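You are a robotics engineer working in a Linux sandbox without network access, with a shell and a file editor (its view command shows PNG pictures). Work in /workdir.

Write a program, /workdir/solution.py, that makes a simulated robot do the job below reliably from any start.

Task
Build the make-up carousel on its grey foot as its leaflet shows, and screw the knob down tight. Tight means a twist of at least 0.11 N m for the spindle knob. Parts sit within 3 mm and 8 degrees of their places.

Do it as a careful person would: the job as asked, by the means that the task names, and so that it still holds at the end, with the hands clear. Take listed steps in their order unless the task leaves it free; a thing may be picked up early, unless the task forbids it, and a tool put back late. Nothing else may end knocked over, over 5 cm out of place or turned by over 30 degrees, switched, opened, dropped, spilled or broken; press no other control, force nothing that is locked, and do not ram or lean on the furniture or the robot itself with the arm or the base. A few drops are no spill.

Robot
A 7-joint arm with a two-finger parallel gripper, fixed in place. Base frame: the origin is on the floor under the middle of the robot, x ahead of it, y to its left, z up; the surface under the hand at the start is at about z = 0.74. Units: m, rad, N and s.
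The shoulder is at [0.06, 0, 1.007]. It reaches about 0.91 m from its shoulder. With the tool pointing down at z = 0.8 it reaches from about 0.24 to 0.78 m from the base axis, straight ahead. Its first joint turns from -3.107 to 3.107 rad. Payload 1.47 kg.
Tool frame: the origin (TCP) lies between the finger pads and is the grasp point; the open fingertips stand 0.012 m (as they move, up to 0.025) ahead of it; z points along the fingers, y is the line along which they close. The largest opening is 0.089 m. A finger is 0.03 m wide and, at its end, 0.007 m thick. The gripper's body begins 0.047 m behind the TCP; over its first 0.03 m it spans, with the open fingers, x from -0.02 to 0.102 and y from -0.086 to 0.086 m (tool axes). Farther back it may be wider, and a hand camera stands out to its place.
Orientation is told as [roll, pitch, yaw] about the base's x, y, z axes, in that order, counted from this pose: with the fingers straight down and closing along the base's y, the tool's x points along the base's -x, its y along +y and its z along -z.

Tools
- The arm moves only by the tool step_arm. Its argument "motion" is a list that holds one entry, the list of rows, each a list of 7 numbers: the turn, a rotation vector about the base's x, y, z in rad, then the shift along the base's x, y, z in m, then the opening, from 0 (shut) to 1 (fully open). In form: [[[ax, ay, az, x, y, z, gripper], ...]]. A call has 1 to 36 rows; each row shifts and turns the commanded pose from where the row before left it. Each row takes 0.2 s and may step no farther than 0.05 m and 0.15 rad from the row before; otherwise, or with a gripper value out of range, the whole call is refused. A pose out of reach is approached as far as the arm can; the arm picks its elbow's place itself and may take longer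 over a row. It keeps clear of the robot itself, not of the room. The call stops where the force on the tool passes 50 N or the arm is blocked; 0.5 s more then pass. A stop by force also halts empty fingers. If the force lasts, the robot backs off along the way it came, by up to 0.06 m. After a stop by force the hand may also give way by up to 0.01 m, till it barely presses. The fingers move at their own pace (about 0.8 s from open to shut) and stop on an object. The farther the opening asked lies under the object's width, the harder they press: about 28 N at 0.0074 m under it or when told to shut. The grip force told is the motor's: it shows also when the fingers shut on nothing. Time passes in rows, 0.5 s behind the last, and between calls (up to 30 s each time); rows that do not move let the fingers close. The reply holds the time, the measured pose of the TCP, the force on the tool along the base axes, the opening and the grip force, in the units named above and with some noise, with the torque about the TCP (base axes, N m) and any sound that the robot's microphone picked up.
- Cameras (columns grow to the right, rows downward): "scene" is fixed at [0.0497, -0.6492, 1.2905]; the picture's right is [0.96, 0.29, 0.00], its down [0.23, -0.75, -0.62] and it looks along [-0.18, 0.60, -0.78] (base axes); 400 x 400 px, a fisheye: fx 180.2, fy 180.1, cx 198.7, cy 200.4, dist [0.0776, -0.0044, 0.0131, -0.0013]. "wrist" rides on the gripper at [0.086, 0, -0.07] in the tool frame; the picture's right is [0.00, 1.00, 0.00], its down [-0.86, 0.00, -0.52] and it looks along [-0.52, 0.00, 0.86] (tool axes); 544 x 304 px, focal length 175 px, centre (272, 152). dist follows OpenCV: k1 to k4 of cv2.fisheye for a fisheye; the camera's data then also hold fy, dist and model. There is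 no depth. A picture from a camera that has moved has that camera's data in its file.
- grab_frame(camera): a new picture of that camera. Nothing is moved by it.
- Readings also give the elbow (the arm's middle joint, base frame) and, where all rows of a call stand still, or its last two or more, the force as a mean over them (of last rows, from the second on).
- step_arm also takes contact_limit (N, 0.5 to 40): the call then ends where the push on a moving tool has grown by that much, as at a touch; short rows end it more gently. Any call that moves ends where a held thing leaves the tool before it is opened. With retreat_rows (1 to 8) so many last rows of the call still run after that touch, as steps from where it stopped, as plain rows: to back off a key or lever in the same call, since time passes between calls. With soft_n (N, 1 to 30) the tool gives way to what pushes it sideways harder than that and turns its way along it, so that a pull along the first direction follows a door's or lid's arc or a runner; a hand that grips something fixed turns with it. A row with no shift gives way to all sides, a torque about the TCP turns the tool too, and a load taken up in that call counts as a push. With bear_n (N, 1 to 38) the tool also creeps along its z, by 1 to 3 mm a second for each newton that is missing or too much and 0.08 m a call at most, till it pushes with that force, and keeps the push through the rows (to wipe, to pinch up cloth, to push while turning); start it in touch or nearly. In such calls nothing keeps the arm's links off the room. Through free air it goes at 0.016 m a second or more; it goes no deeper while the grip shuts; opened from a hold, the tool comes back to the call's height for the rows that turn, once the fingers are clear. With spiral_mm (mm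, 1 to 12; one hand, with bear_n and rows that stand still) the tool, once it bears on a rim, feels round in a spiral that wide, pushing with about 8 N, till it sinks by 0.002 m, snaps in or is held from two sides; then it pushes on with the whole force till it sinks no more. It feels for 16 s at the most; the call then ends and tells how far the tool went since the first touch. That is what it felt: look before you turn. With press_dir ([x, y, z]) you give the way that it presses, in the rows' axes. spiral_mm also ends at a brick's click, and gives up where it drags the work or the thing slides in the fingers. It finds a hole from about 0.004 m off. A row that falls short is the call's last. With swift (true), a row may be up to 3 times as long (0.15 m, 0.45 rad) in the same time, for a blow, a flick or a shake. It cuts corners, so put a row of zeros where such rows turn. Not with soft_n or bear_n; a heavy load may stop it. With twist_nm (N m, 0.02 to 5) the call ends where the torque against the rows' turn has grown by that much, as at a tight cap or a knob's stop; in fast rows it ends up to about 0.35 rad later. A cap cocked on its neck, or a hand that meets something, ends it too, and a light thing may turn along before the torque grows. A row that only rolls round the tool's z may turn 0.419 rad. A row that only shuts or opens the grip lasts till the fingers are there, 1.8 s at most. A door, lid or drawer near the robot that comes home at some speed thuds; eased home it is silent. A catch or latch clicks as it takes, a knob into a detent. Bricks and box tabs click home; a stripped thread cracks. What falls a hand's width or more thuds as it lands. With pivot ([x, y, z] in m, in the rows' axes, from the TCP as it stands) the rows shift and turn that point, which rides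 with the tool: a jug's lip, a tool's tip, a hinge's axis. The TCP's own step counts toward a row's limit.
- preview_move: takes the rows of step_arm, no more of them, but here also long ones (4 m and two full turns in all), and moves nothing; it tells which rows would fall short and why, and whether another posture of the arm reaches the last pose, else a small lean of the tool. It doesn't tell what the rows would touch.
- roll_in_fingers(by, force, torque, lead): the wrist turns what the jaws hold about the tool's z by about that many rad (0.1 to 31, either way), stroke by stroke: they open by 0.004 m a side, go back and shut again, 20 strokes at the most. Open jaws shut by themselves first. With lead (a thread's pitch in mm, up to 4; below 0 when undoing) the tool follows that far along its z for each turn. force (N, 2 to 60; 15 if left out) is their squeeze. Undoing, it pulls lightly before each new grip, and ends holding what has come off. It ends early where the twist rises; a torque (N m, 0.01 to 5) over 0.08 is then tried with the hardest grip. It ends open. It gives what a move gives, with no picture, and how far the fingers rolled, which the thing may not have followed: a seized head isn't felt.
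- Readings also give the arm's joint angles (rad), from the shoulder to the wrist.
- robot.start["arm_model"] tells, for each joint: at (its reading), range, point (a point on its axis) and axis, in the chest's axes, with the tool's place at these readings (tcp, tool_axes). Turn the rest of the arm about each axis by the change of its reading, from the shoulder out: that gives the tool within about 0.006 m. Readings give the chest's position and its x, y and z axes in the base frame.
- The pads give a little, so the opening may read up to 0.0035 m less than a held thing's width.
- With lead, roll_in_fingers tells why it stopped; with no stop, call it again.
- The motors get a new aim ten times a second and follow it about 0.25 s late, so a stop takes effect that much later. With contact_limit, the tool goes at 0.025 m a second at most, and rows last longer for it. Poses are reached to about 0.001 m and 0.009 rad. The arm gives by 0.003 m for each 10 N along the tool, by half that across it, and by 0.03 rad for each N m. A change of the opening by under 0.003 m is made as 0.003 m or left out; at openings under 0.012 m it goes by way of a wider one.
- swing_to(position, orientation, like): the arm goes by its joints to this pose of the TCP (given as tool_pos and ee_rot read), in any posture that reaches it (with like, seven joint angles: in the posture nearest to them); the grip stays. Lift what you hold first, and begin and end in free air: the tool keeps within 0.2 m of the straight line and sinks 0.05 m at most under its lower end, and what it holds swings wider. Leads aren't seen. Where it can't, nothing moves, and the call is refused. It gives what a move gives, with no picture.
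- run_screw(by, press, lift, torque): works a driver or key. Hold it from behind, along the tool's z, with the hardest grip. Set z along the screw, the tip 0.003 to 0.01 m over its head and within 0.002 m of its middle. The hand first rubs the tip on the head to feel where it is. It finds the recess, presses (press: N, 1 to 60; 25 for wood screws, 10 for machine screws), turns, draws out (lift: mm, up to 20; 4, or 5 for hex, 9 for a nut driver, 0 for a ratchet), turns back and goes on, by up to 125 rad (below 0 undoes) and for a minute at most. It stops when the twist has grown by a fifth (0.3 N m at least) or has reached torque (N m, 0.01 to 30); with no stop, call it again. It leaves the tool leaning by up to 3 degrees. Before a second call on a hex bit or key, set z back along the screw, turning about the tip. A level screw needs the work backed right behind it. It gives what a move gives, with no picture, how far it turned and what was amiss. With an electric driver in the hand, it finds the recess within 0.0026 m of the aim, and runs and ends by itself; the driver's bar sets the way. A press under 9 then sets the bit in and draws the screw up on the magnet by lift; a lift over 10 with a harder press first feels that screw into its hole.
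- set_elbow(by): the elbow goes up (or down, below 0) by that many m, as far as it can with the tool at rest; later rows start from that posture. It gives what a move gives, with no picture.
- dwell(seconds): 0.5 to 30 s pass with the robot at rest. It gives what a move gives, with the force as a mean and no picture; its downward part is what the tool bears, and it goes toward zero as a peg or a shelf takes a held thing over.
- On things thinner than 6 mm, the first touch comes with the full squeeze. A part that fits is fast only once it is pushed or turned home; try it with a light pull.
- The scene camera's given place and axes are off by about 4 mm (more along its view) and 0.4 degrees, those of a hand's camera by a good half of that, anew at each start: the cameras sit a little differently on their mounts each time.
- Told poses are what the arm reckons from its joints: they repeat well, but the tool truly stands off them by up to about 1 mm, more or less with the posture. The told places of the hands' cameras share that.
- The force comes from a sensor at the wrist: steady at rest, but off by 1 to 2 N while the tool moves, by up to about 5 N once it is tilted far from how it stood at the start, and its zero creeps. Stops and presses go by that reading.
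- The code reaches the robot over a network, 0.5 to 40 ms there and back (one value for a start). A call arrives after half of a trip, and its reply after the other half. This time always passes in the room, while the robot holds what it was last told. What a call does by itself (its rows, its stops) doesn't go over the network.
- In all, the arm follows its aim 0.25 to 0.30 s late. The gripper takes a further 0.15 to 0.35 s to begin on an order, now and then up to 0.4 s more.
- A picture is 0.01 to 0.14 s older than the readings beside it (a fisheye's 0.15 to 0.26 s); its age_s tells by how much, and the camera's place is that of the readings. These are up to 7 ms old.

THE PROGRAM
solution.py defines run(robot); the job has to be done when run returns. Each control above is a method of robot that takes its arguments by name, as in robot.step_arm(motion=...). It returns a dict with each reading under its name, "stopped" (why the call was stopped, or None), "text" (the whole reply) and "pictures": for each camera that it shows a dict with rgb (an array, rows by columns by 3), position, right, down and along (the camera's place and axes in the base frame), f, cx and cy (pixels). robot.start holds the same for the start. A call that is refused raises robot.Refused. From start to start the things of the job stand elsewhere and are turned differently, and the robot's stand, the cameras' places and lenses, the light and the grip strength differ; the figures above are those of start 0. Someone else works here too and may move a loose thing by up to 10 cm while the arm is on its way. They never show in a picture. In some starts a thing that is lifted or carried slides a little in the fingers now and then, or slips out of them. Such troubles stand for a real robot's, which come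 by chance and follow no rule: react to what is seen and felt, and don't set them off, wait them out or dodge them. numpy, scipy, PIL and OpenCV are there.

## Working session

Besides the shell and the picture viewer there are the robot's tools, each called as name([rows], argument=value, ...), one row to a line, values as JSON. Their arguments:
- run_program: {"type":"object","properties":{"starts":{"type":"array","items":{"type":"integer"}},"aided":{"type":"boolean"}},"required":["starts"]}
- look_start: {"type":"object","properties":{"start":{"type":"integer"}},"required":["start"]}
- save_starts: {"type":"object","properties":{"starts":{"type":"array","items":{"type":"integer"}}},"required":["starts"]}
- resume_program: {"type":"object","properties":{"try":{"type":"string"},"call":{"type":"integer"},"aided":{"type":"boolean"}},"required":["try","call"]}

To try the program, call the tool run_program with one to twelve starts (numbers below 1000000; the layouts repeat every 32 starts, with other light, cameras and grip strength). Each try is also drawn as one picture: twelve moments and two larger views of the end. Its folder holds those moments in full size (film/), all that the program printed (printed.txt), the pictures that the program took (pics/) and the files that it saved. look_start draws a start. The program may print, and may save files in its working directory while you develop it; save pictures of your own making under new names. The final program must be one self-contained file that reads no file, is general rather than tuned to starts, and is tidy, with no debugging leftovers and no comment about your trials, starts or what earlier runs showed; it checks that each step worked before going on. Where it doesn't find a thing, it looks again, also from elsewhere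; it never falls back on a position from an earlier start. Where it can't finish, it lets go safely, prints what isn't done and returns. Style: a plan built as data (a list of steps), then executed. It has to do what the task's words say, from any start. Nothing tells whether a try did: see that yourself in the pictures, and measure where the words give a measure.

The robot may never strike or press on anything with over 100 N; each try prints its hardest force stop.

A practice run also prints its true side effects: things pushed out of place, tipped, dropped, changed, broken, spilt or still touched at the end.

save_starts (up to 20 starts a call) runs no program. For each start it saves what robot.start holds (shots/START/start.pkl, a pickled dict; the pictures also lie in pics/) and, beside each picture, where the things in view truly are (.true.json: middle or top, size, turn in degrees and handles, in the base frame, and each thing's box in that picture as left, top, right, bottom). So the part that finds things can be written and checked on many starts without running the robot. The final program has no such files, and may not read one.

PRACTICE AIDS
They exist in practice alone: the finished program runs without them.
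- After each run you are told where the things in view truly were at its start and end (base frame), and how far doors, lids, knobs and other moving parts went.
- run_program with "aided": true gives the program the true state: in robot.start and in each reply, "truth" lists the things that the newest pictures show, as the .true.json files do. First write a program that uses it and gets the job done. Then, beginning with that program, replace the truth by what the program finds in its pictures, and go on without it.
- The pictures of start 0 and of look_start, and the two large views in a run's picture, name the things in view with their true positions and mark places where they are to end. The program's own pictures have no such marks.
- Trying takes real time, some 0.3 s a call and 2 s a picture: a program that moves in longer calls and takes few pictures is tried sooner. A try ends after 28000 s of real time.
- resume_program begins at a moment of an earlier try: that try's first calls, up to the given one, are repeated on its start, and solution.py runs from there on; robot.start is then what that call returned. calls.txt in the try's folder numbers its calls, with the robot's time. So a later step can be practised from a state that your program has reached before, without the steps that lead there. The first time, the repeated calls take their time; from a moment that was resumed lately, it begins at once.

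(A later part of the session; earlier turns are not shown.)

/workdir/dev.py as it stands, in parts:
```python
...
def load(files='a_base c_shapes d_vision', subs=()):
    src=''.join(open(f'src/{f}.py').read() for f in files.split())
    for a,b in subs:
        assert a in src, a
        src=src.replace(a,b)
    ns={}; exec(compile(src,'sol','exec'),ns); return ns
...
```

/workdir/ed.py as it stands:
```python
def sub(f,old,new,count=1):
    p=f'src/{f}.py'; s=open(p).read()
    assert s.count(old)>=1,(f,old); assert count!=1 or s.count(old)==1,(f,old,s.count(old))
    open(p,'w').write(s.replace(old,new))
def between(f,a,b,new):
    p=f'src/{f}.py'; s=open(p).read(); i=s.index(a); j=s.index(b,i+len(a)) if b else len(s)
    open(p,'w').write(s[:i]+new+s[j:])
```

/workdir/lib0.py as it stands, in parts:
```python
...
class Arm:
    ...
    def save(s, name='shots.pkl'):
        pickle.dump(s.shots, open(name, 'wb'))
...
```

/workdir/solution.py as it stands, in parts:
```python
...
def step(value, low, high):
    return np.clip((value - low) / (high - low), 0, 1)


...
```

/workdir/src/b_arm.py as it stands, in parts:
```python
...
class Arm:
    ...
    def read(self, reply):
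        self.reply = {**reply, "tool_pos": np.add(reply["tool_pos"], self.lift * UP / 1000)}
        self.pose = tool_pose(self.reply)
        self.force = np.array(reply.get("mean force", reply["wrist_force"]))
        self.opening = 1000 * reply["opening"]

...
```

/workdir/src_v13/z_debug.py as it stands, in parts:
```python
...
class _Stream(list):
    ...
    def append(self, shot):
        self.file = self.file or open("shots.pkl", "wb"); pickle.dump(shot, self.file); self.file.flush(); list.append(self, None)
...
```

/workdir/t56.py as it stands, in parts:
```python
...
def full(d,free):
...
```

run_program(starts=[2016,2017,2018,2019,2020,2021,2022,2023,2024,2025,2026,2027])

```text
start 2016: the program ran to its end; ended at 1377 s after 743 calls; force stops 0; side effects: none; picture: runs/076_start2016/film.png
truly, at the start (base frame, m): carousel foot middle [0.451, -0.114, 0.812], turned -179.0 degrees; turntable dish middle [0.329, 0.072, 0.752], turned -173.0 degrees; grooved column middle [0.468, -0.54, 0.785], turned 91.0 degrees; dish divider middle [0.515, -0.335, 0.775], turned 180.0 degrees; dish divider middle [0.515, -0.375, 0.775], turned 180.0 degrees; dish divider middle [0.515, -0.415, 0.775], turned 180.0 degrees; dish divider middle [0.515, -0.455, 0.775], turned 180.0 degrees; cup deck middle [0.519, 0.053, 0.748], turned -92.0 degrees; brush cup middle [0.445, -0.263, 0.762], turned -164.0 degrees; brush cup middle [0.286, -0.587, 0.762], turned 48.0 degrees; brush cup middle [0.554, -0.221, 0.762], turned 180.0 degrees; brush cup middle [0.421, -0.358, 0.762], turned -134.0 degrees; bearing ball middle [0.294, -0.1, 0.748], turned -92.0 degrees; bearing ball middle [0.388, -0.462, 0.748], turned -108.0 degrees; bearing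 ball middle [0.29, -0.155, 0.748], turned -34.0 degrees; bearing ball middle [0.368, -0.405, 0.748], turned 172.0 degrees
truly, at the end (base frame, m): turntable dish middle [0.452, -0.114, 0.78], turned 157.0 degrees; dish divider middle [0.493, -0.095, 0.802], turned 24.0 degrees; dish divider middle [0.471, -0.155, 0.802], turned -65.0 degrees; dish divider middle [0.411, -0.133, 0.802], turned -155.0 degrees; cup deck middle [0.452, -0.114, 0.865], turned -156.0 degrees; brush cup middle [0.493, -0.129, 0.864], turned -133.0 degrees; brush cup middle [0.41, -0.098, 0.864], turned 95.0 degrees; brush cup middle [0.436, -0.155, 0.864], turned 127.0 degrees; brush cup middle [0.467, -0.073, 0.864], turned 0.0 degrees; spindle collar middle [0.452, -0.114, 0.868], turned -81.0 degrees; spindle knob middle [0.451, -0.114, 0.888], turned 21.0 degrees; carousel leaflet middle [0.736, -0.101, 0.873], turned -86.0 degrees; divider block middle [0.515, -0.395, 0.748], turned -90.0 degrees
the knob is tight at 0.16 N m

start 2017: the program ran to its end; ended at 1167 s after 647 calls; force stops 0; side effects: none; picture: runs/076_start2017/film.png
truly, at the start (base frame, m): carousel foot middle [0.476, -0.125, 0.812], turned 177.0 degrees; turntable dish middle [0.329, 0.084, 0.752], turned -96.0 degrees; grooved column middle [0.332, -0.39, 0.785], turned 163.0 degrees; dish divider middle [0.515, -0.285, 0.775], turned -180.0 degrees; dish divider middle [0.515, -0.325, 0.775], turned -180.0 degrees; dish divider middle [0.515, -0.365, 0.775], turned -180.0 degrees; dish divider middle [0.515, -0.405, 0.775], turned -180.0 degrees; cup deck middle [0.538, 0.072, 0.748], turned -89.0 degrees; brush cup middle [0.325, -0.071, 0.762], turned 3.0 degrees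; brush cup middle [0.342, -0.301, 0.762], turned -125.0 degrees; brush cup middle [0.42, -0.324, 0.762], turned 84.0 degrees; brush cup middle [0.285, -0.575, 0.762], turned 122.0 degrees; bearing ball middle [0.313, -0.117, 0.748], turned 133.0 degrees; bearing ball middle [0.362, -0.134, 0.748], turned -63.0 degrees; bearing ball middle [0.423, -0.227, 0.748], turned -90.0 degrees; bearing ball middle [0.568, -0.229, 0.748], turned -122.0 degrees
truly, at the end (base frame, m): turntable dish middle [0.477, -0.125, 0.78], turned -129.0 degrees; dish divider middle [0.516, -0.1, 0.802], turned 33.0 degrees; dish divider middle [0.503, -0.164, 0.802], turned -56.0 degrees; dish divider middle [0.44, -0.15, 0.802], turned -147.0 degrees; cup deck middle [0.478, -0.125, 0.865], turned -147.0 degrees; brush cup middle [0.521, -0.134, 0.864], turned -41.0 degrees; brush cup middle [0.487, -0.082, 0.864], turned -1.0 degrees; brush cup middle [0.435, -0.115, 0.864], turned 136.0 degrees; brush cup middle [0.469, -0.168, 0.864], turned 112.0 degrees; spindle collar middle [0.477, -0.125, 0.868], turned -171.0 degrees; spindle knob middle [0.477, -0.125, 0.888], turned -21.0 degrees; carousel leaflet middle [0.744, -0.122, 0.873], turned -96.0 degrees; divider block middle [0.515, -0.345, 0.748], turned -90.0 degrees; ball block middle [0.26, -0.32, 0.746], turned -90.0 degrees
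the knob is tight at 0.19 N m

start 2018: the program ran to its end; ended at 1310 s after 728 calls; force stops 0; side effects: none; picture: runs/076_start2018/film.png
truly, at the start (base frame, m): carousel foot middle [0.521, 0.416, 0.812], turned -86.0 degrees; turntable dish middle [0.414, 0.611, 0.752], turned -93.0 degrees; grooved column middle [0.47, 0.104, 0.785], turned -179.0 degrees; dish divider middle [0.615, 0.295, 0.775], turned 174.0 degrees; dish divider middle [0.611, 0.255, 0.775], turned 174.0 degrees; dish divider middle [0.606, 0.215, 0.775], turned 174.0 degrees; dish divider middle [0.602, 0.175, 0.775], turned 174.0 degrees; cup deck middle [0.641, 0.607, 0.748], turned -178.0 degrees; brush cup middle [0.535, 0.038, 0.762], turned -159.0 degrees; brush cup middle [0.721, 0.085, 0.762], turned -66.0 degrees; brush cup middle [0.45, 0.291, 0.762], turned -66.0 degrees; brush cup middle [0.423, 0.174, 0.762], turned -159.0 degrees; bearing ball middle [0.524, 0.145, 0.748], turned -48.0 degrees; bearing ball middle [0.506, 0.253, 0.748], turned -23.0 degrees; bearing ball middle [0.411, 0.227, 0.748], turned -41.0 degrees; bearing ball middle [0.35, 0.043, 0.748], turned 90.0 degrees
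truly, at the end (base frame, m): turntable dish middle [0.521, 0.416, 0.78], turned -90.0 degrees; dish divider middle [0.522, 0.463, 0.802], turned 88.0 degrees; dish divider middle [0.567, 0.415, 0.802], turned -2.0 degrees; dish divider middle [0.475, 0.418, 0.802], turned 178.0 degrees; cup deck middle [0.521, 0.416, 0.865], turned 88.0 degrees; brush cup middle [0.489, 0.386, 0.864], turned -129.0 degrees; brush cup middle [0.552, 0.384, 0.864], turned -6.0 degrees; brush cup middle [0.553, 0.446, 0.864], turned 51.0 degrees; brush cup middle [0.491, 0.448, 0.864], turned -49.0 degrees; spindle collar middle [0.521, 0.417, 0.868], turned 55.0 degrees; spindle knob middle [0.521, 0.417, 0.888], turned 24.0 degrees; divider block middle [0.608, 0.235, 0.748], turned -96.0 degrees; ball block middle [0.36, 0.23, 0.746], turned -90.0 degrees; carousel leaflet middle [0.848, 0.357, 0.873], turned -94.0 degrees
the knob is tight at 0.19 N m

start 2019: the program ran to its end; ended at 1458 s after 806 calls; force stops 0; side effects: none; picture: runs/076_start2019/film.png
truly, at the start (base frame, m): carousel foot middle [0.166, 0.51, 0.812], turned 162.0 degrees; turntable dish middle [-0.05, 0.376, 0.752], turned -10.0 degrees; grooved column middle [0.138, 0.366, 0.785], turned -105.0 degrees; dish divider middle [0.351, 0.583, 0.775], turned -103.0 degrees; dish divider middle [0.39, 0.575, 0.775], turned -103.0 degrees; dish divider middle [0.429, 0.566, 0.775], turned -103.0 degrees; dish divider middle [0.468, 0.557, 0.775], turned -103.0 degrees; cup deck middle [-0.038, 0.568, 0.748], turned 2.0 degrees; brush cup middle [0.107, 0.292, 0.762], turned -110.0 degrees; brush cup middle [0.619, 0.402, 0.762], turned -56.0 degrees; brush cup middle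 [0.271, 0.373, 0.762], turned -145.0 degrees; brush cup middle [0.577, 0.478, 0.762], turned 114.0 degrees; bearing ball middle [0.456, 0.365, 0.748], turned 161.0 degrees; bearing ball middle [0.294, 0.494, 0.748], turned -37.0 degrees; bearing ball middle [0.487, 0.416, 0.748], turned -83.0 degrees; bearing ball middle [0.301, 0.448, 0.748], turned 1.0 degrees
truly, at the end (base frame, m): turntable dish middle [0.165, 0.511, 0.78], turned -69.0 degrees; dish divider middle [0.196, 0.476, 0.802], turned -49.0 degrees; cup deck middle [0.166, 0.512, 0.865], turned 40.0 degrees; brush cup middle [0.162, 0.468, 0.864], turned -81.0 degrees; brush cup middle [0.21, 0.508, 0.864], turned -90.0 degrees; brush cup middle [0.122, 0.515, 0.864], turned -25.0 degrees; brush cup middle [0.17, 0.555, 0.864], turned 133.0 degrees; spindle collar middle [0.166, 0.511, 0.868], turned -42.0 degrees; spindle knob middle [0.166, 0.511, 0.888], turned 21.0 degrees; carousel leaflet middle [0.213, 0.782, 0.873], turned 8.0 degrees; divider block middle [0.41, 0.57, 0.748], turned -13.0 degrees; ball block middle [0.37, 0.31, 0.746], turned 0.0 degrees
the knob is tight at 0.18 N m

start 2020: the program ran to its end; ended at 1321 s after 714 calls; force stops 0; side effects: none; picture: runs/076_start2020/film.png
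truly, at the start (base frame, m): carousel foot middle [0.376, -0.174, 0.812], turned -84.0 degrees; turntable dish middle [0.31, 0.05, 0.752], turned 18.0 degrees; grooved column middle [0.388, -0.436, 0.785], turned -118.0 degrees; dish divider middle [0.545, -0.303, 0.775], turned 180.0 degrees; dish divider middle [0.545, -0.343, 0.775], turned 180.0 degrees; dish divider middle [0.544, -0.383, 0.775], turned 180.0 degrees; dish divider middle [0.544, -0.423, 0.775], turned 180.0 degrees; cup deck middle [0.521, 0.042, 0.748], turned 99.0 degrees; brush cup middle [0.565, -0.196, 0.762], turned 5.0 degrees; brush cup middle [0.31, -0.629, 0.762], turned 35.0 degrees; brush cup middle [0.32, -0.43, 0.762], turned 14.0 degrees; brush cup middle [0.454, -0.537, 0.762], turned 111.0 degrees; bearing ball middle [0.507, -0.122, 0.748], turned -67.0 degrees; bearing ball middle [0.443, -0.324, 0.748], turned -67.0 degrees; bearing ball middle [0.398, -0.382, 0.748], turned -73.0 degrees; spindle collar middle [0.325, -0.521, 0.745], turned -122.0 degrees
truly, at the end (base frame, m): turntable dish middle [0.376, -0.174, 0.78], turned -20.0 degrees; grooved column middle [0.376, -0.174, 0.817], turned -80.0 degrees; dish divider middle [0.42, -0.166, 0.802], turned 10.0 degrees; dish divider middle [0.384, -0.219, 0.802], turned -81.0 degrees; dish divider middle [0.331, -0.182, 0.802], turned -170.0 degrees; cup deck middle [0.376, -0.174, 0.865], turned 100.0 degrees; brush cup middle [0.34, -0.149, 0.864], turned 8.0 degrees; brush cup middle [0.412, -0.2, 0.864], turned 75.0 degrees; brush cup middle [0.401, -0.138, 0.864], turned 127.0 degrees; brush cup middle [0.35, -0.21, 0.864], turned 95.0 degrees; spindle collar middle [0.376, -0.174, 0.868], turned -84.0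 degrees; spindle knob middle [0.376, -0.174, 0.888], turned -28.0 degrees; ball block middle [0.26, -0.37, 0.746], turned -90.0 degrees; divider block middle [0.544, -0.363, 0.748], turned -90.0 degrees; carousel leaflet middle [0.757, -0.198, 0.873], turned -80.0 degrees
the knob is tight at 0.18 N m

start 2021: the program ran to its end; ended at 1423 s after 787 calls; force stops 0; side effects: none; picture: runs/076_start2021/film.png
truly, at the start (base frame, m): carousel foot middle [0.43, -0.174, 0.812], turned -80.0 degrees; turntable dish middle [0.309, 0.073, 0.752], turned 72.0 degrees; grooved column middle [0.306, -0.104, 0.785], turned -167.0 degrees; dish divider middle [0.483, -0.34, 0.775], turned 178.0 degrees; dish divider middle [0.482, -0.38, 0.775], turned 178.0 degrees; dish divider middle [0.481, -0.42, 0.775], turned 178.0 degrees; dish divider middle [0.48, -0.46, 0.775], turned 178.0 degrees; cup deck middle [0.506, 0.05, 0.748], turned -92.0 degrees; brush cup middle [0.554, -0.215, 0.762], turned 134.0 degrees; brush cup middle [0.386, -0.387, 0.762], turned -145.0 degrees; brush cup middle [0.525, -0.573, 0.762], turned 5.0 degrees; brush cup middle [0.389, -0.456, 0.762], turned -141.0 degrees; bearing ball middle [0.242, -0.536, 0.748], turned 132.0 degrees; bearing ball middle [0.279, -0.173, 0.748], turned -88.0 degrees; spindle collar middle [0.465, -0.534, 0.745], turned -80.0 degrees; spindle knob middle [0.396, -0.327, 0.753], turned -111.0 degrees
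truly, at the end (base frame, m): turntable dish middle [0.43, -0.174, 0.78], turned 42.0 degrees; dish divider middle [0.471, -0.154, 0.802], turned 26.0 degrees; dish divider middle [0.451, -0.215, 0.802], turned -63.0 degrees; dish divider middle [0.389, -0.195, 0.802], turned -153.0 degrees; cup deck middle [0.43, -0.174, 0.865], turned -152.0 degrees; brush cup middle [0.443, -0.132, 0.864], turned 143.0 degrees; brush cup middle [0.417, -0.216, 0.864], turned 166.0 degrees; brush cup middle [0.472, -0.188, 0.864], turned -91.0 degrees; brush cup middle [0.388, -0.161, 0.864], turned -82.0 degrees; spindle collar middle [0.43, -0.174, 0.868], turned -101.0 degrees; spindle knob middle [0.43, -0.174, 0.888], turned -92.0 degrees; divider block middle [0.481, -0.4, 0.748], turned -92.0 degrees; carousel leaflet middle [0.74, -0.26, 0.873], turned -83.0 degrees; ball block middle [0.26, -0.37, 0.746], turned -90.0 degrees
the knob is tight at 0.16 N m

start 2022: the program ran to its end; ended at 1251 s after 691 calls; force stops 0; side effects: none; picture: runs/076_start2022/film.png
truly, at the start (base frame, m): carousel foot middle [0.448, 0.311, 0.812], turned -34.0 degrees; turntable dish middle [0.205, 0.387, 0.752], turned -51.0 degrees; grooved column middle [0.3, 0.288, 0.785], turned 43.0 degrees; dish divider middle [0.628, 0.253, 0.775], turned -114.0 degrees; dish divider middle [0.664, 0.236, 0.775], turned -114.0 degrees; dish divider middle [0.701, 0.22, 0.775], turned -114.0 degrees; dish divider middle [0.737, 0.204, 0.775], turned -114.0 degrees; cup deck middle [0.374, 0.512, 0.748], turned 128.0 degrees; brush cup middle [0.553, 0.072, 0.762], turned 6.0 degrees; brush cup middle [0.586, -0.03, 0.762], turned -54.0 degrees; brush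 cup middle [0.574, 0.154, 0.762], turned -40.0 degrees; brush cup middle [0.62, 0.107, 0.762], turned 43.0 degrees; bearing ball middle [0.55, 0.259, 0.748], turned -145.0 degrees; bearing ball middle [0.652, -0.036, 0.748], turned 19.0 degrees; bearing ball middle [0.617, 0.01, 0.748], turned 173.0 degrees; bearing ball middle [0.387, 0.22, 0.748], turned 43.0 degrees
truly, at the end (base frame, m): turntable dish middle [0.448, 0.31, 0.78], turned -85.0 degrees; grooved column middle [0.448, 0.31, 0.817], turned -6.0 degrees; dish divider middle [0.451, 0.356, 0.802], turned 86.0 degrees; dish divider middle [0.494, 0.307, 0.802], turned -4.0 degrees; dish divider middle [0.402, 0.314, 0.802], turned 176.0 degrees; cup deck middle [0.447, 0.31, 0.865], turned 84.0 degrees; brush cup middle [0.414, 0.283, 0.864], turned 27.0 degrees; brush cup middle [0.42, 0.344, 0.864], turned 74.0 degrees; brush cup middle [0.481, 0.337, 0.864], turned -9.0 degrees; brush cup middle [0.475, 0.276, 0.864], turned 23.0 degrees; spindle collar middle [0.448, 0.311, 0.868], turned -43.0 degrees; spindle knob middle [0.448, 0.311, 0.888], turned 30.0 degrees; carousel leaflet middle [0.673, 0.527, 0.873], turned -40.0 degrees; divider block middle [0.682, 0.228, 0.748], turned -24.0 degrees; ball block middle [0.445, 0.064, 0.746], turned -45.0 degrees
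the knob is tight at 0.17 N m

start 2023: the program ran to its end; ended at 1387 s after 739 calls; force stops 0; side effects: none; picture: runs/076_start2023/film.png
truly, at the start (base frame, m): carousel foot middle [0.218, 0.432, 0.812], turned 74.0 degrees; turntable dish middle [0.021, 0.353, 0.752], turned 0.0 degrees; grooved column middle [0.613, 0.51, 0.785], turned -50.0 degrees; dish divider middle [0.381, 0.549, 0.775], turned -87.0 degrees; dish divider middle [0.421, 0.551, 0.775], turned -87.0 degrees; dish divider middle [0.461, 0.553, 0.775], turned -87.0 degrees; dish divider middle [0.501, 0.556, 0.775], turned -87.0 degrees; cup deck middle [0.02, 0.545, 0.748], turned 7.0 degrees; brush cup middle [0.473, 0.435, 0.762], turned 80.0 degrees; brush cup middle [0.241, 0.567, 0.762], turned 128.0 degrees; brush cup middle [0.577, 0.607, 0.762], turned -51.0 degrees; brush cup middle [0.642, 0.327, 0.762], turned 97.0 degrees; bearing ball middle [0.35, 0.445, 0.748], turned 108.0 degrees; bearing ball middle [0.592, 0.284, 0.748], turned 90.0 degrees; bearing ball middle [0.549, 0.39, 0.748], turned -85.0 degrees; bearing ball middle [0.393, 0.432, 0.748], turned -101.0 degrees
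truly, at the end (base frame, m): turntable dish middle [0.218, 0.432, 0.78], turned -31.0 degrees; dish divider middle [0.199, 0.474, 0.802], turned 113.0 degrees; dish divider middle [0.259, 0.45, 0.802], turned 24.0 degrees; cup deck middle [0.217, 0.432, 0.865], turned 24.0 degrees; brush cup middle [0.176, 0.447, 0.864], turned -165.0 degrees; brush cup middle [0.202, 0.391, 0.864], turned 121.0 degrees; brush cup middle [0.233, 0.473, 0.864], turned -27.0 degrees; brush cup middle [0.259, 0.416, 0.864], turned 46.0 degrees; spindle collar middle [0.218, 0.432, 0.868], turned 43.0 degrees; spindle knob middle [0.218, 0.432, 0.888], turned -87.0 degrees; ball block middle [0.42, 0.31, 0.746], turned 0.0 degrees; divider block middle [0.441, 0.552, 0.748], turned 3.0 degrees; carousel leaflet middle [0.273, 0.796, 0.873], turned -13.0 degrees
the knob is tight at 0.16 N m

start 2024: the program ran to its end; ended at 1363 s after 732 calls; force stops 0; side effects: none; picture: runs/076_start2024/film.png
truly, at the start (base frame, m): carousel foot middle [0.283, 0.594, 0.812], turned -45.0 degrees; turntable dish middle [0.054, 0.667, 0.752], turned -45.0 degrees; grooved column middle [0.421, 0.67, 0.785], turned -45.0 degrees; dish divider middle [0.458, 0.531, 0.775], turned -131.0 degrees; dish divider middle [0.488, 0.505, 0.775], turned -131.0 degrees; dish divider middle [0.518, 0.479, 0.775], turned -131.0 degrees; dish divider middle [0.549, 0.453, 0.775], turned -131.0 degrees; cup deck middle [0.196, 0.8, 0.748], turned -46.0 degrees; brush cup middle [0.472, 0.291, 0.762], turned 65.0 degrees; brush cup middle [0.365, 0.405, 0.762], turned 180.0 degrees; brush cup middle [0.345, 0.486, 0.762], turned -6.0 degrees; brush cup middle [0.552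, 0.36, 0.762], turned 47.0 degrees; bearing ball middle [0.399, 0.558, 0.748], turned -90.0 degrees; bearing ball middle [0.412, 0.368, 0.748], turned -87.0 degrees; bearing ball middle [0.312, 0.437, 0.748], turned 110.0 degrees; spindle collar middle [0.647, 0.443, 0.745], turned 2.0 degrees
truly, at the end (base frame, m): turntable dish middle [0.283, 0.594, 0.78], turned -70.0 degrees; dish divider middle [0.299, 0.551, 0.802], turned -71.0 degrees; dish divider middle [0.326, 0.61, 0.802], turned 19.0 degrees; cup deck middle [0.283, 0.594, 0.865], turned 25.0 degrees; brush cup middle [0.268, 0.553, 0.864], turned -72.0 degrees; brush cup middle [0.324, 0.579, 0.864], turned -79.0 degrees; brush cup middle [0.242, 0.609, 0.864], turned 43.0 degrees; brush cup middle [0.299, 0.635, 0.864], turned 100.0 degrees; spindle collar middle [0.283, 0.594, 0.868], turned 160.0 degrees; spindle knob middle [0.283, 0.594, 0.888], turned 65.0 degrees; carousel leaflet middle [0.516, 0.805, 0.873], turned -46.0 degrees; divider block middle [0.503, 0.492, 0.748], turned -41.0 degrees; ball block middle [0.304, 0.346, 0.746], turned -45.0 degrees
the knob is tight at 0.19 N m

start 2025: the program ran to its end; ended at 1185 s after 659 calls; force stops 0; side effects: none; picture: runs/076_start2025/film.png
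truly, at the start (base frame, m): carousel foot middle [0.23, 0.514, 0.812], turned 46.0 degrees; turntable dish middle [0.024, 0.379, 0.752], turned -3.0 degrees; grooved column middle [0.594, 0.443, 0.785], turned 145.0 degrees; dish divider middle [0.424, 0.578, 0.775], turned -88.0 degrees; dish divider middle [0.464, 0.58, 0.775], turned -88.0 degrees; dish divider middle [0.504, 0.582, 0.775], turned -88.0 degrees; dish divider middle [0.544, 0.583, 0.775], turned -88.0 degrees; cup deck middle [0.033, 0.559, 0.748], turned -1.0 degrees; brush cup middle [0.234, 0.314, 0.762], turned -17.0 degrees; brush cup middle [0.37, 0.44, 0.762], turned 19.0 degrees; brush cup middle [0.515, 0.396, 0.762], turned 111.0 degrees; brush cup middle [0.374, 0.368, 0.762], turned 152.0 degrees; bearing ball middle [0.496, 0.266, 0.748], turned -159.0 degrees; bearing ball middle [0.222, 0.382, 0.748], turned -123.0 degrees; bearing ball middle [0.288, 0.389, 0.748], turned -4.0 degrees; bearing ball middle [0.401, 0.494, 0.748], turned -9.0 degrees
truly, at the end (base frame, m): turntable dish middle [0.23, 0.515, 0.78], turned -46.0 degrees; dish divider middle [0.208, 0.555, 0.802], turned 117.0 degrees; dish divider middle [0.271, 0.536, 0.802], turned 28.0 degrees; dish divider middle [0.189, 0.494, 0.802], turned -153.0 degrees; cup deck middle [0.23, 0.515, 0.865], turned -62.0 degrees; brush cup middle [0.188, 0.528, 0.864], turned 86.0 degrees; brush cup middle [0.243, 0.557, 0.864], turned 60.0 degrees; brush cup middle [0.217, 0.473, 0.864], turned 155.0 degrees; brush cup middle [0.271, 0.502, 0.864], turned 106.0 degrees; spindle collar middle [0.23, 0.514, 0.868], turned 95.0 degrees; spindle knob middle [0.23, 0.514, 0.888], turned -108.0 degrees; carousel leaflet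 middle [0.157, 0.776, 0.873], turned -8.0 degrees; divider block middle [0.484, 0.581, 0.748], turned 2.0 degrees; ball block middle [0.42, 0.31, 0.746], turned 0.0 degrees
the knob is tight at 0.19 N m

start 2026: the program ran to its end; ended at 1806 s after 1001 calls; force stops 0; side effects: none; picture: runs/076_start2026/film.png
truly, at the start (base frame, m): carousel foot middle [0.165, 0.544, 0.812], turned -75.0 degrees; turntable dish middle [-0.022, 0.442, 0.752], turned 0.0 degrees; grooved column middle [0.426, 0.494, 0.785], turned -29.0 degrees; dish divider middle [0.342, 0.633, 0.775], turned -92.0 degrees; dish divider middle [0.382, 0.632, 0.775], turned -92.0 degrees; dish divider middle [0.422, 0.63, 0.775], turned -92.0 degrees; dish divider middle [0.462, 0.629, 0.775], turned -92.0 degrees; cup deck middle [-0.033, 0.635, 0.748], turned -3.0 degrees; brush cup middle [0.147, 0.41, 0.762], turned 1.0 degrees; brush cup middle [0.526, 0.682, 0.762], turned 46.0 degrees; brush cup middle [0.291, 0.477, 0.762], turned 168.0 degrees; brush cup middle [0.226, 0.666, 0.762], turned -100.0 degrees; spindle collar middle [0.527, 0.561, 0.745], turned 70.0 degrees; spindle knob middle [0.178, 0.345, 0.753], turned 149.0 degrees
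truly, at the end (base frame, m): carousel foot middle [0.165, 0.544, 0.812], turned -75.0 degrees; turntable dish middle [0.164, 0.544, 0.78], turned -16.0 degrees; grooved column middle [0.165, 0.545, 0.817], turned 35.0 degrees; dish divider middle [0.139, 0.583, 0.802], turned 124.0 degrees; dish divider middle [0.202, 0.57, 0.802], turned 34.0 degrees; dish divider middle [0.126, 0.519, 0.802], turned -146.0 degrees; dish divider middle [0.19, 0.507, 0.802], turned -56.0 degrees; cup deck middle [0.165, 0.545, 0.865], turned -55.0 degrees; brush cup middle [0.208, 0.537, 0.864], turned 144.0 degrees; brush cup middle [0.172, 0.588, 0.864], turned -8.0 degrees; brush cup middle [0.157, 0.501, 0.864], turned -140.0 degrees; brush cup middle [0.121, 0.553, 0.864], turned -165.0 degrees; spindle collar middle [0.165, 0.545, 0.868], turned 104.0 degrees; spindle knob middle [0.165, 0.544, 0.888], turned 160.0 degrees; carousel leaflet middle [0.141, 0.856, 0.873], turned -8.0 degrees; divider block middle [0.403, 0.631, 0.748], turned -2.0 degrees
the knob is tight at 0.17 N m

start 2027: the program ran to its end; ended at 1275 s after 700 calls; force stops 0; side effects: none; picture: runs/076_start2027/film.png
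truly, at the start (base frame, m): carousel foot middle [0.328, 0.532, 0.812], turned -48.0 degrees; turntable dish middle [0.132, 0.613, 0.752], turned -42.0 degrees; grooved column middle [0.628, 0.301, 0.785], turned -109.0 degrees; dish divider middle [0.533, 0.48, 0.775], turned -135.0 degrees; dish divider middle [0.561, 0.451, 0.775], turned -135.0 degrees; dish divider middle [0.59, 0.423, 0.775], turned -135.0 degrees; dish divider middle [0.618, 0.395, 0.775], turned -135.0 degrees; cup deck middle [0.257, 0.766, 0.748], turned -47.0 degrees; brush cup middle [0.229, 0.453, 0.762], turned 141.0 degrees; brush cup middle [0.477, 0.401, 0.762], turned -171.0 degrees; brush cup middle [0.534, 0.336, 0.762], turned 117.0 degrees; brush cup middle [0.503, 0.24, 0.762], turned -10.0 degrees; bearing ball middle [0.301, 0.664, 0.748], turned -23.0 degrees; bearing ball middle [0.188, 0.503, 0.748], turned -178.0 degrees; bearing ball middle [0.392, 0.352, 0.748], turned -39.0 degrees; spindle collar middle [0.707, 0.332, 0.745], turned 56.0 degrees
truly, at the end (base frame, m): carousel foot middle [0.328, 0.532, 0.812], turned -48.0 degrees; turntable dish middle [0.327, 0.531, 0.78], turned -59.0 degrees; grooved column middle [0.328, 0.531, 0.817], turned -69.0 degrees; dish divider middle [0.37, 0.548, 0.802], turned 23.0 degrees; dish divider middle [0.285, 0.515, 0.802], turned -158.0 degrees; dish divider middle [0.344, 0.489, 0.802], turned -68.0 degrees; dish divider middle [0.31, 0.574, 0.802], turned 113.0 degrees; cup deck middle [0.327, 0.531, 0.865], turned -68.0 degrees; brush cup middle [0.344, 0.571, 0.864], turned -168.0 degrees; brush cup middle [0.287, 0.548, 0.864], turned -58.0 degrees; brush cup middle [0.368, 0.514, 0.864], turned 84.0 degrees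; brush cup middle [0.31, 0.491, 0.864], turned 31.0 degrees; spindle collar middle [0.328, 0.532, 0.868], turned 22.0 degrees; spindle knob middle [0.328, 0.532, 0.888], turned 50.0 degrees; carousel leaflet middle [0.628, 0.65, 0.873], turned -50.0 degrees; ball block middle [0.375, 0.276, 0.746], turned -45.0 degrees
the knob is tight at 0.19 N m
```

```bash
cd /workdir && ls runs/076_start2016 runs/076_start2016/film && python - <<'EOF'
from PIL import Image
im=Image.open('runs/076_start2016/film.png'); print(im.size)
import glob
for f in sorted(glob.glob('runs/076_start2016/film/*')): print(f, Image.open(f).size if f.endswith('png') else '')
EOF
ls runs/076_start2016/pics | wc -l; head -5 runs/076_start2016/calls.txt; cat runs/076_start*/printed.txt
```

```text
runs/076_start2016:
calls.txt
film
film.png
pics
printed.txt
solution.py

runs/076_start2016/film:
00_0s.png
01_35s.png
02_101s.png
03_149s.png
04_212s.png
05_329s.png
06_458s.png
07_698s.png
08_819s.png
09_961s.png
10_1194s.png
11_1377s.png
(1280, 1000)
runs/076_start2016/film/00_0s.png (640, 400)
runs/076_start2016/film/01_35s.png (640, 400)
runs/076_start2016/film/02_101s.png (640, 400)
runs/076_start2016/film/03_149s.png (640, 400)
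runs/076_start2016/film/04_212s.png (640, 400)
runs/076_start2016/film/05_329s.png (640, 400)
runs/076_start2016/film/06_458s.png (640, 400)
runs/076_start2016/film/07_698s.png (640, 400)
runs/076_start2016/film/08_819s.png (640, 400)
runs/076_start2016/film/09_961s.png (640, 400)
runs/076_start2016/film/10_1194s.png (640, 400)
runs/076_start2016/film/11_1377s.png (640, 400)
274
1 0.0 s grab_frame
2 1.2 s step_arm
3 4.6 s swing_to
4 5.8 s step_arm
5 5.8 s grab_frame
the knob is tight at 0.16 N m
the knob is tight at 0.19 N m
the knob is tight at 0.19 N m
the knob is tight at 0.18 N m
the knob is tight at 0.18 N m
the knob is tight at 0.16 N m
the knob is tight at 0.17 N m
the knob is tight at 0.16 N m
the knob is tight at 0.19 N m
the knob is tight at 0.19 N m
the knob is tight at 0.17 N m
the knob is tight at 0.19 N m
```

View /workdir/runs/076_start2026/film.png

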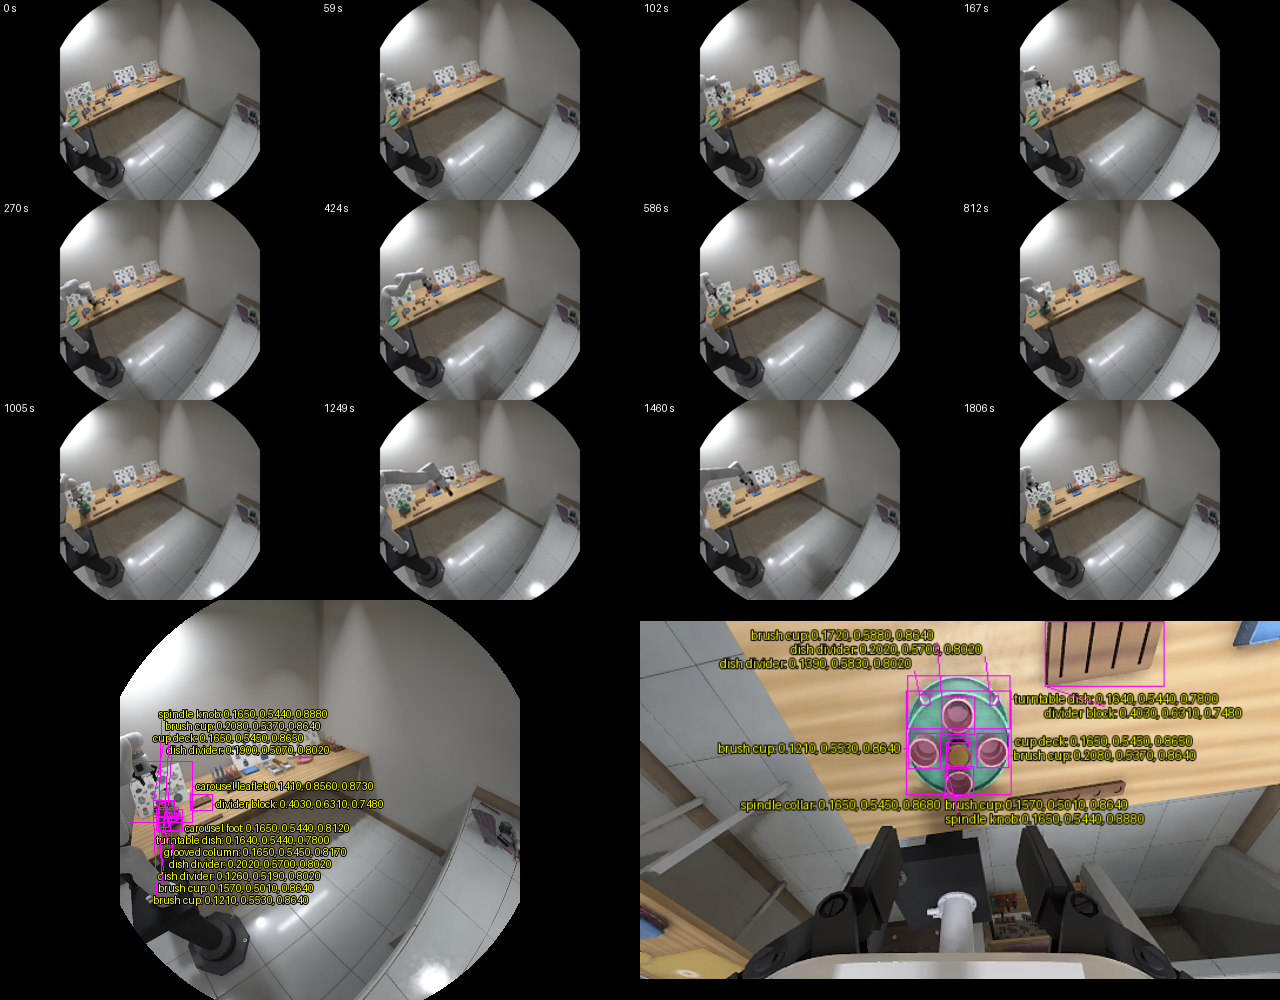

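```bash
cd /workdir && ls runs/076_start2016/pics | head -6; cat runs/076_start2016/pics/$(ls runs/076_start2016/pics | grep json | sed -n 3p); echo; sed -n 100,130p runs/076_start2016/calls.txt
```

```text
000_scene.json
000_scene.png
000_wrist.json
000_wrist.png
001_wrist.json
001_wrist.png
{"position": [0.3139, -0.3226, 1.0861], "right": [0.0001, 1.0, 0.002], "down": [0.8563, -0.0011, 0.5164], "along": [0.5163, 0.0017, -0.8563], "f": 174.6, "cx": 272.0, "cy": 152.0, "age_s": 0.037}
100 175.0 s grab_frame
101 176.8 s step_arm
102 176.8 s grab_frame
103 178.1 s step_arm
104 180.5 s step_arm
105 182.0 s step_arm
106 183.6 s step_arm
107 184.9 s step_arm
108 189.4 s step_arm
109 190.6 s step_arm
110 190.6 s grab_frame
111 192.0 s step_arm
112 194.0 s step_arm
113 194.0 s grab_frame
114 195.2 s step_arm
115 197.8 s step_arm
116 198.9 s step_arm
117 200.5 s step_arm
118 202.1 s step_arm
119 203.7 s step_arm
120 205.3 s step_arm
121 206.5 s step_arm
122 206.5 s grab_frame
123 208.3 s step_arm
124 211.9 s step_arm
125 213.1 s step_arm
126 213.1 s grab_frame
127 214.9 s step_arm
128 215.0 s grab_frame
129 216.6 s step_arm
130 218.2 s step_arm
```

```bash
cd /workdir && cat > verify.py <<'EOF'
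"""verify.py RUN start:x:y ... -> v/a.png with, per try, the overhead views after the last ball / last divider / the end."""
import sys, glob, json, numpy as np, cv2
from PIL import Image, ImageDraw
run=sys.argv[1]
def top(f,c,z,half=95,n=200):
    j=json.load(open(f[:-3]+'json')); im=np.array(Image.open(f).convert('RGB'))
    g=np.linspace(half,-half,n)/1000
    P=np.stack([c[0]+g[:,None]+0*g[None],c[1]+g[None]+0*g[:,None],np.full((n,n),z)],-1)-j['position']
    d=P@j['along']; u=j['cx']+j['f']*(P@j['right'])/d; v=j['cy']+j['f']*(P@j['down'])/d
    return cv2.remap(im,u.astype('f4'),v.astype('f4'),cv2.INTER_CUBIC)
def tcp(f):
    j=json.load(open(f[:-3]+'json')); r,d,a=[np.array(j[k]) for k in('right','down','along')]
    x=-0.857*d-0.516*a; z=-0.516*d+0.857*a
    return np.array(j['position'])-0.086*x+0.07*z, z
rows=[]
for arg in sys.argv[2:]:
    s,x,y=arg.split(':'); c=np.array([float(x),float(y)])
    fs=sorted(glob.glob(f'runs/{run}_start{s}/pics/*_wrist.png'))
    T=[tcp(f) for f in fs]
    balls=[f for f,(p,z) in zip(fs,T) if z[2]<-0.99 and abs(p[2]-0.92)<0.004 and 0.035<np.linalg.norm(p[:2]-c)<0.06]
    over=[f for f,(p,z) in zip(fs,T) if z[2]<-0.99 and abs(p[2]-0.94)<0.004 and np.linalg.norm(p[:2]-c)<0.005]
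    def green(f,z,r):
        t=np.log(top(f,c,z,r,30).astype(float)+8); return np.mean((t[...,0]-t[...,1])<-0.05)
    # the last view in which the foot is still bare, the last one in which dividers (pink) reach the column
    cand=sorted(balls+over)
    bare=[f for f in cand if green(f,0.76,50)<0.35]
    first_green=next(f for f in cand if green(f,0.76,50)>0.6)
    b=[f for f in cand if f<first_green][-1]
    rest=[f for f in over if f>=first_green]
    rows.append((s,[top(b,c,0.76)]+[top(f,c,0.80) for f in rest[5:6]]+[top(rest[-1],c,0.86)],len(rest)))
W=Image.new('RGB',(1200,200*((len(rows)+1)//2)))
for k,(s,ims,n) in enumerate(rows):
    for i,t in enumerate(ims): W.paste(Image.fromarray(t),(600*(k%2)+200*i,200*(k//2)))
    ImageDraw.Draw(W).text((600*(k%2)+3,200*(k//2)+3),f'{s} ({n})',fill='yellow')
W.save('v/a.png')
EOF
python verify.py 076 2016:.451:-.114 2017:.477:-.125 2018:.521:.417 2019:.166:.511 2020:.376:-.174 2021:.43:-.174 2022:.448:.311 2023:.218:.432 2024:.283:.594 2025:.23:.514 2026:.165:.544 2027:.328:.532
```

```text
Traceback (most recent call last):
  File "/workdir/verify.py", line 28, in <module>
    b=[f for f in cand if f<first_green][-1]
      ~~~~~~~~~~~~~~~~~~~~~~~~~~~~~~~~~~^^^^
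IndexError: list index out of range
```

View /workdir/v/a.png

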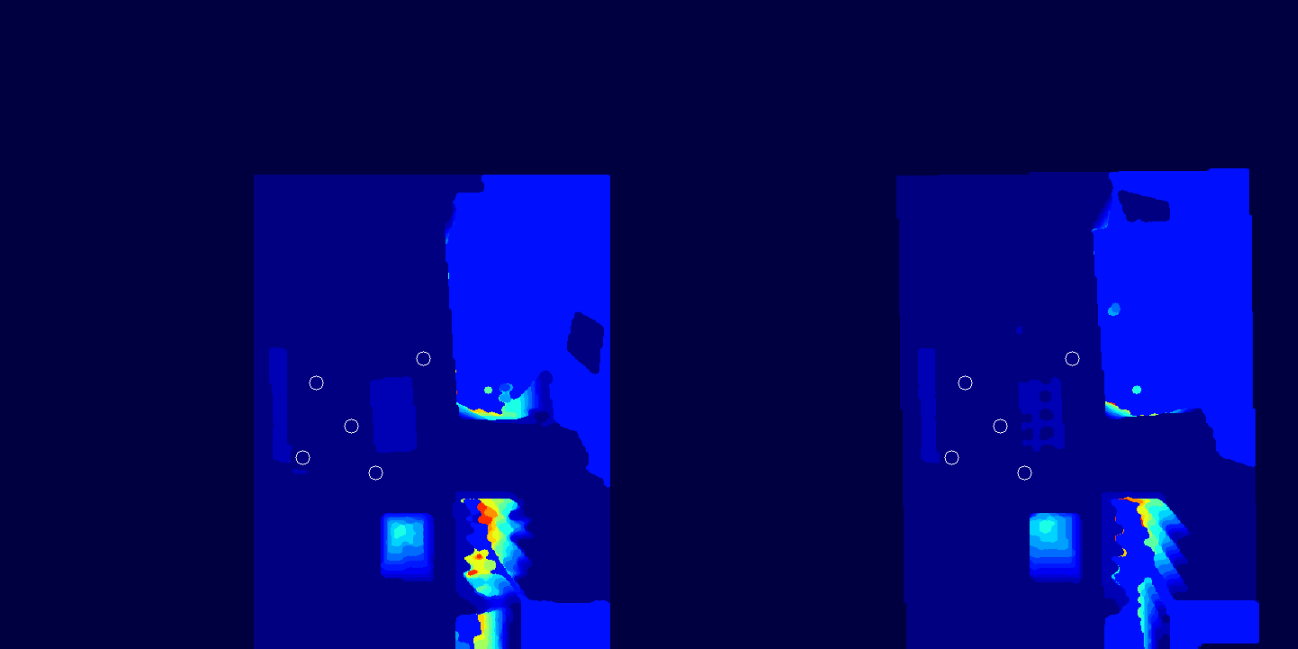

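```bash
cd /workdir && python - <<'EOF'
s=open('verify.py').read()
s=s.replace("return np.mean((t[...,0]-t[...,1])<-0.05)","return np.median(t[...,0]-t[...,1])")
s=s.replace("    bare=[f for f in cand if green(f,0.76,50)<0.35]\n","    g0=green(cand[0],0.76,50)\n")
s=s.replace("green(f,0.76,50)>0.6","green(f,0.76,50)<g0-0.2")
open('verify.py','w').write(s)
EOF
rm v/a.png; python verify.py 076 2016:.451:-.114 2017:.477:-.125 2018:.521:.417 2019:.166:.511 2020:.376:-.174 2021:.43:-.174 2022:.448:.311 2023:.218:.432 2024:.283:.594 2025:.23:.514 2026:.165:.544 2027:.328:.532; ls v/a.png
```

```text
v/a.png
```

View /workdir/v/a.png

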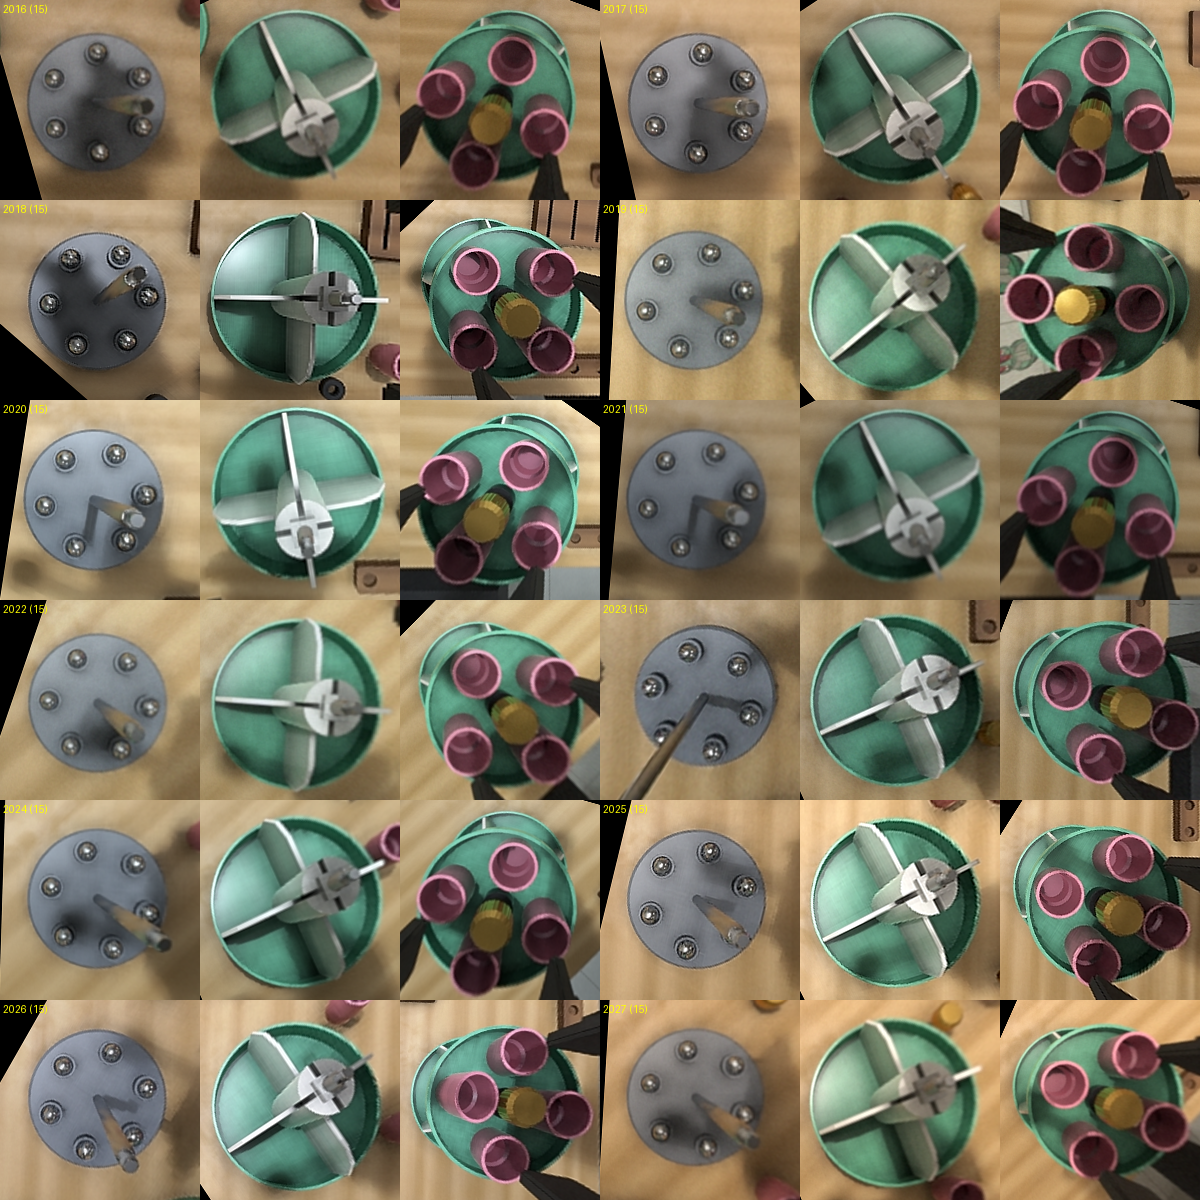

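```bash
cd /workdir && python - <<'EOF'
import glob
for d in sorted(glob.glob('runs/076_start*')):
    L=[l.split() for l in open(d+'/calls.txt')]
    sw=[(int(l[0]),float(l[1])) for l in L if l[3]=='swing_to']
    groups=[]
    for c,t in sw:
        if groups and c-groups[-1][-1][0]<=4: groups[-1].append((c,t))
        else: groups.append([(c,t)])
    print(d[-4:],[(int(g[0][1]),len(g)) for g in groups if len(g)>=8])
EOF
```

```text
2016 [(4, 12), (222, 11)]
2017 [(3, 12)]
2018 [(4, 13)]
2019 [(3, 12), (412, 9), (1339, 11)]
2020 [(4, 12), (559, 11)]
2021 [(2, 12), (466, 11)]
2022 [(4, 12)]
2023 [(4, 12), (1120, 12)]
2024 [(4, 12)]
2025 [(3, 12)]
2026 [(3, 12), (145, 9), (1232, 10), (1440, 11), (1673, 9)]
2027 [(3, 13)]
```

```bash
cd /workdir && cat final.py && sed -n 1,125p solution.py
```

```text
import re,glob
s=''.join(open(f).read() for f in sorted(glob.glob('src/[a-y]*.py')))
s=s.replace('    def note(self, *what):\n        pass\n\n','')
s=re.sub(r'^ *(if touched: )?self\.note\(".*\n','',s,flags=re.M)
open('solution.py','w').write(s)
from contextlib import suppress
from dataclasses import dataclass
from functools import lru_cache, partial
from itertools import islice, product
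from typing import Callable, NamedTuple

import cv2
import numpy as np
from scipy import ndimage
from scipy.spatial.transform import Rotation

# Lengths are in millimetres and angles in radians, except in the calls to the robot.
TABLE = 740.0
SHOULDER = np.array([60.0, 0.0, 1007.0])
UP = np.array([0.0, 0.0, 1.0])
FINGERS_DOWN = np.diag([-1.0, 1.0, -1.0])
FULL_OPENING = 89.0


class Trouble(Exception):
    """A step did not go as planned."""


def wrap(angle, period=2 * np.pi):
    return (angle + period / 2) % period - period / 2


def unit(vector):
    return vector / np.linalg.norm(vector, axis=-1, keepdims=True)


def turn(vector):
    return Rotation.from_rotvec(vector).as_matrix()


def turn_vector(matrix):
    return Rotation.from_matrix(matrix).as_rotvec()


def spin(angle):
    c, s = np.cos(angle), np.sin(angle)
    return np.array([[c, -s, 0.0], [s, c, 0.0], [0.0, 0.0, 1.0]])


def toward(angle):
    return np.array([np.cos(angle), np.sin(angle), 0.0])


def bearing(vector):
    return float(np.arctan2(vector[1], vector[0]))


def apart(a, b):
    """Distance between two points, seen from above."""
    return float(np.hypot(a[0] - b[0], a[1] - b[1]))


def azimuth(point):
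    return bearing(np.asarray(point)[:2] - SHOULDER[:2])


def swing_between(a, b):
    """The rotation vector that takes the direction a onto b by the shortest way."""
    axis = np.cross(a, b)
    size = np.linalg.norm(axis)
    return axis * (np.arctan2(size, a @ b) / size if size > 1e-9 else 0.0)


class Pose:
    """A place p and axes R; poses are chained with @ and applied to points by calling them."""

    def __init__(self, p=(0, 0, 0), R=None):
        self.p = np.array(p, float)
        self.R = np.eye(3) if R is None else np.array(R, float)

    def __matmul__(self, other):
        return Pose(self.p + self.R @ other.p, self.R @ other.R)

    def __call__(self, points):
        return np.asarray(points, float) @ self.R.T + self.p

    def inverse(self):
        return Pose(-self.R.T @ self.p, self.R.T)

    def shifted(self, by):
        return Pose(self.p + by, self.R)

    def raised(self, by):
        return self.shifted(by * UP)

    def between(self, other, share):
        return Pose(self.p + share * (other.p - self.p), turn(share * turn_vector(other.R @ self.R.T)) @ self.R)

    def at_height(self, z):
        return Pose([self.p[0], self.p[1], z], self.R)

    @property
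    def yaw(self):
        return bearing(self.R[:, 0])

    @property
    def tilt(self):
        return float(np.arccos(np.clip(self.R[2, 2], -1, 1)))


def standing(place, yaw=0.0, z=TABLE):
    return Pose([place[0], place[1], z], spin(yaw))


def hand_axes(heading, pitch=0.0, roll=0.0):
    """Tool axes with the camera looking along heading; pitch swings the fingertips that way."""
    return spin(heading) @ turn([0, -pitch, 0]) @ turn([roll, 0, 0]) @ FINGERS_DOWN


def heading_and_lean(R):
    lean = swing_between(-UP, R[:, 2])
    return bearing(-(turn(-lean) @ R)[:, 0]), lean


def tool_pose(reply):
    return Pose(1000 * np.array(reply["tool_pos"]), Rotation.from_euler("xyz", reply["ee_rot"]).as_matrix() @ FINGERS_DOWN)


# ---------------------------------------------------------------- the arm
```

```bash
cd /workdir && python - <<'EOF'
from ed import sub
sub('g_build', '''                reason = trouble
        print(f"gave up, as {reason}")
        return False
''', '''                print(f"{step.title}: {trouble}")
        return False
''')
EOF
rm -r src_v13; cp -r src src_v13 && python final.py && python -c "import solution" && python unused.py && grep -n -A12 "def carry_out" solution.py
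```

```text
unused def run
unused arg find_foot step
unused arg take_stock step
unused arg make_room step
2041:    def carry_out(self, step):
2042-        for failures in range(ATTEMPTS):
2043-            try:
2044-                if failures:
2045-                    self.recover(failures)
2046-                step.action(self, step)
2047-                return True
2048-            except (Trouble, self.robot.Refused) as trouble:
2049-                print(f"{step.title}: {trouble}")
2050-        return False
2051-
2052-    def retire(self):
2053-        """Puts down what the hand still holds and takes the hand well away from the work."""
```

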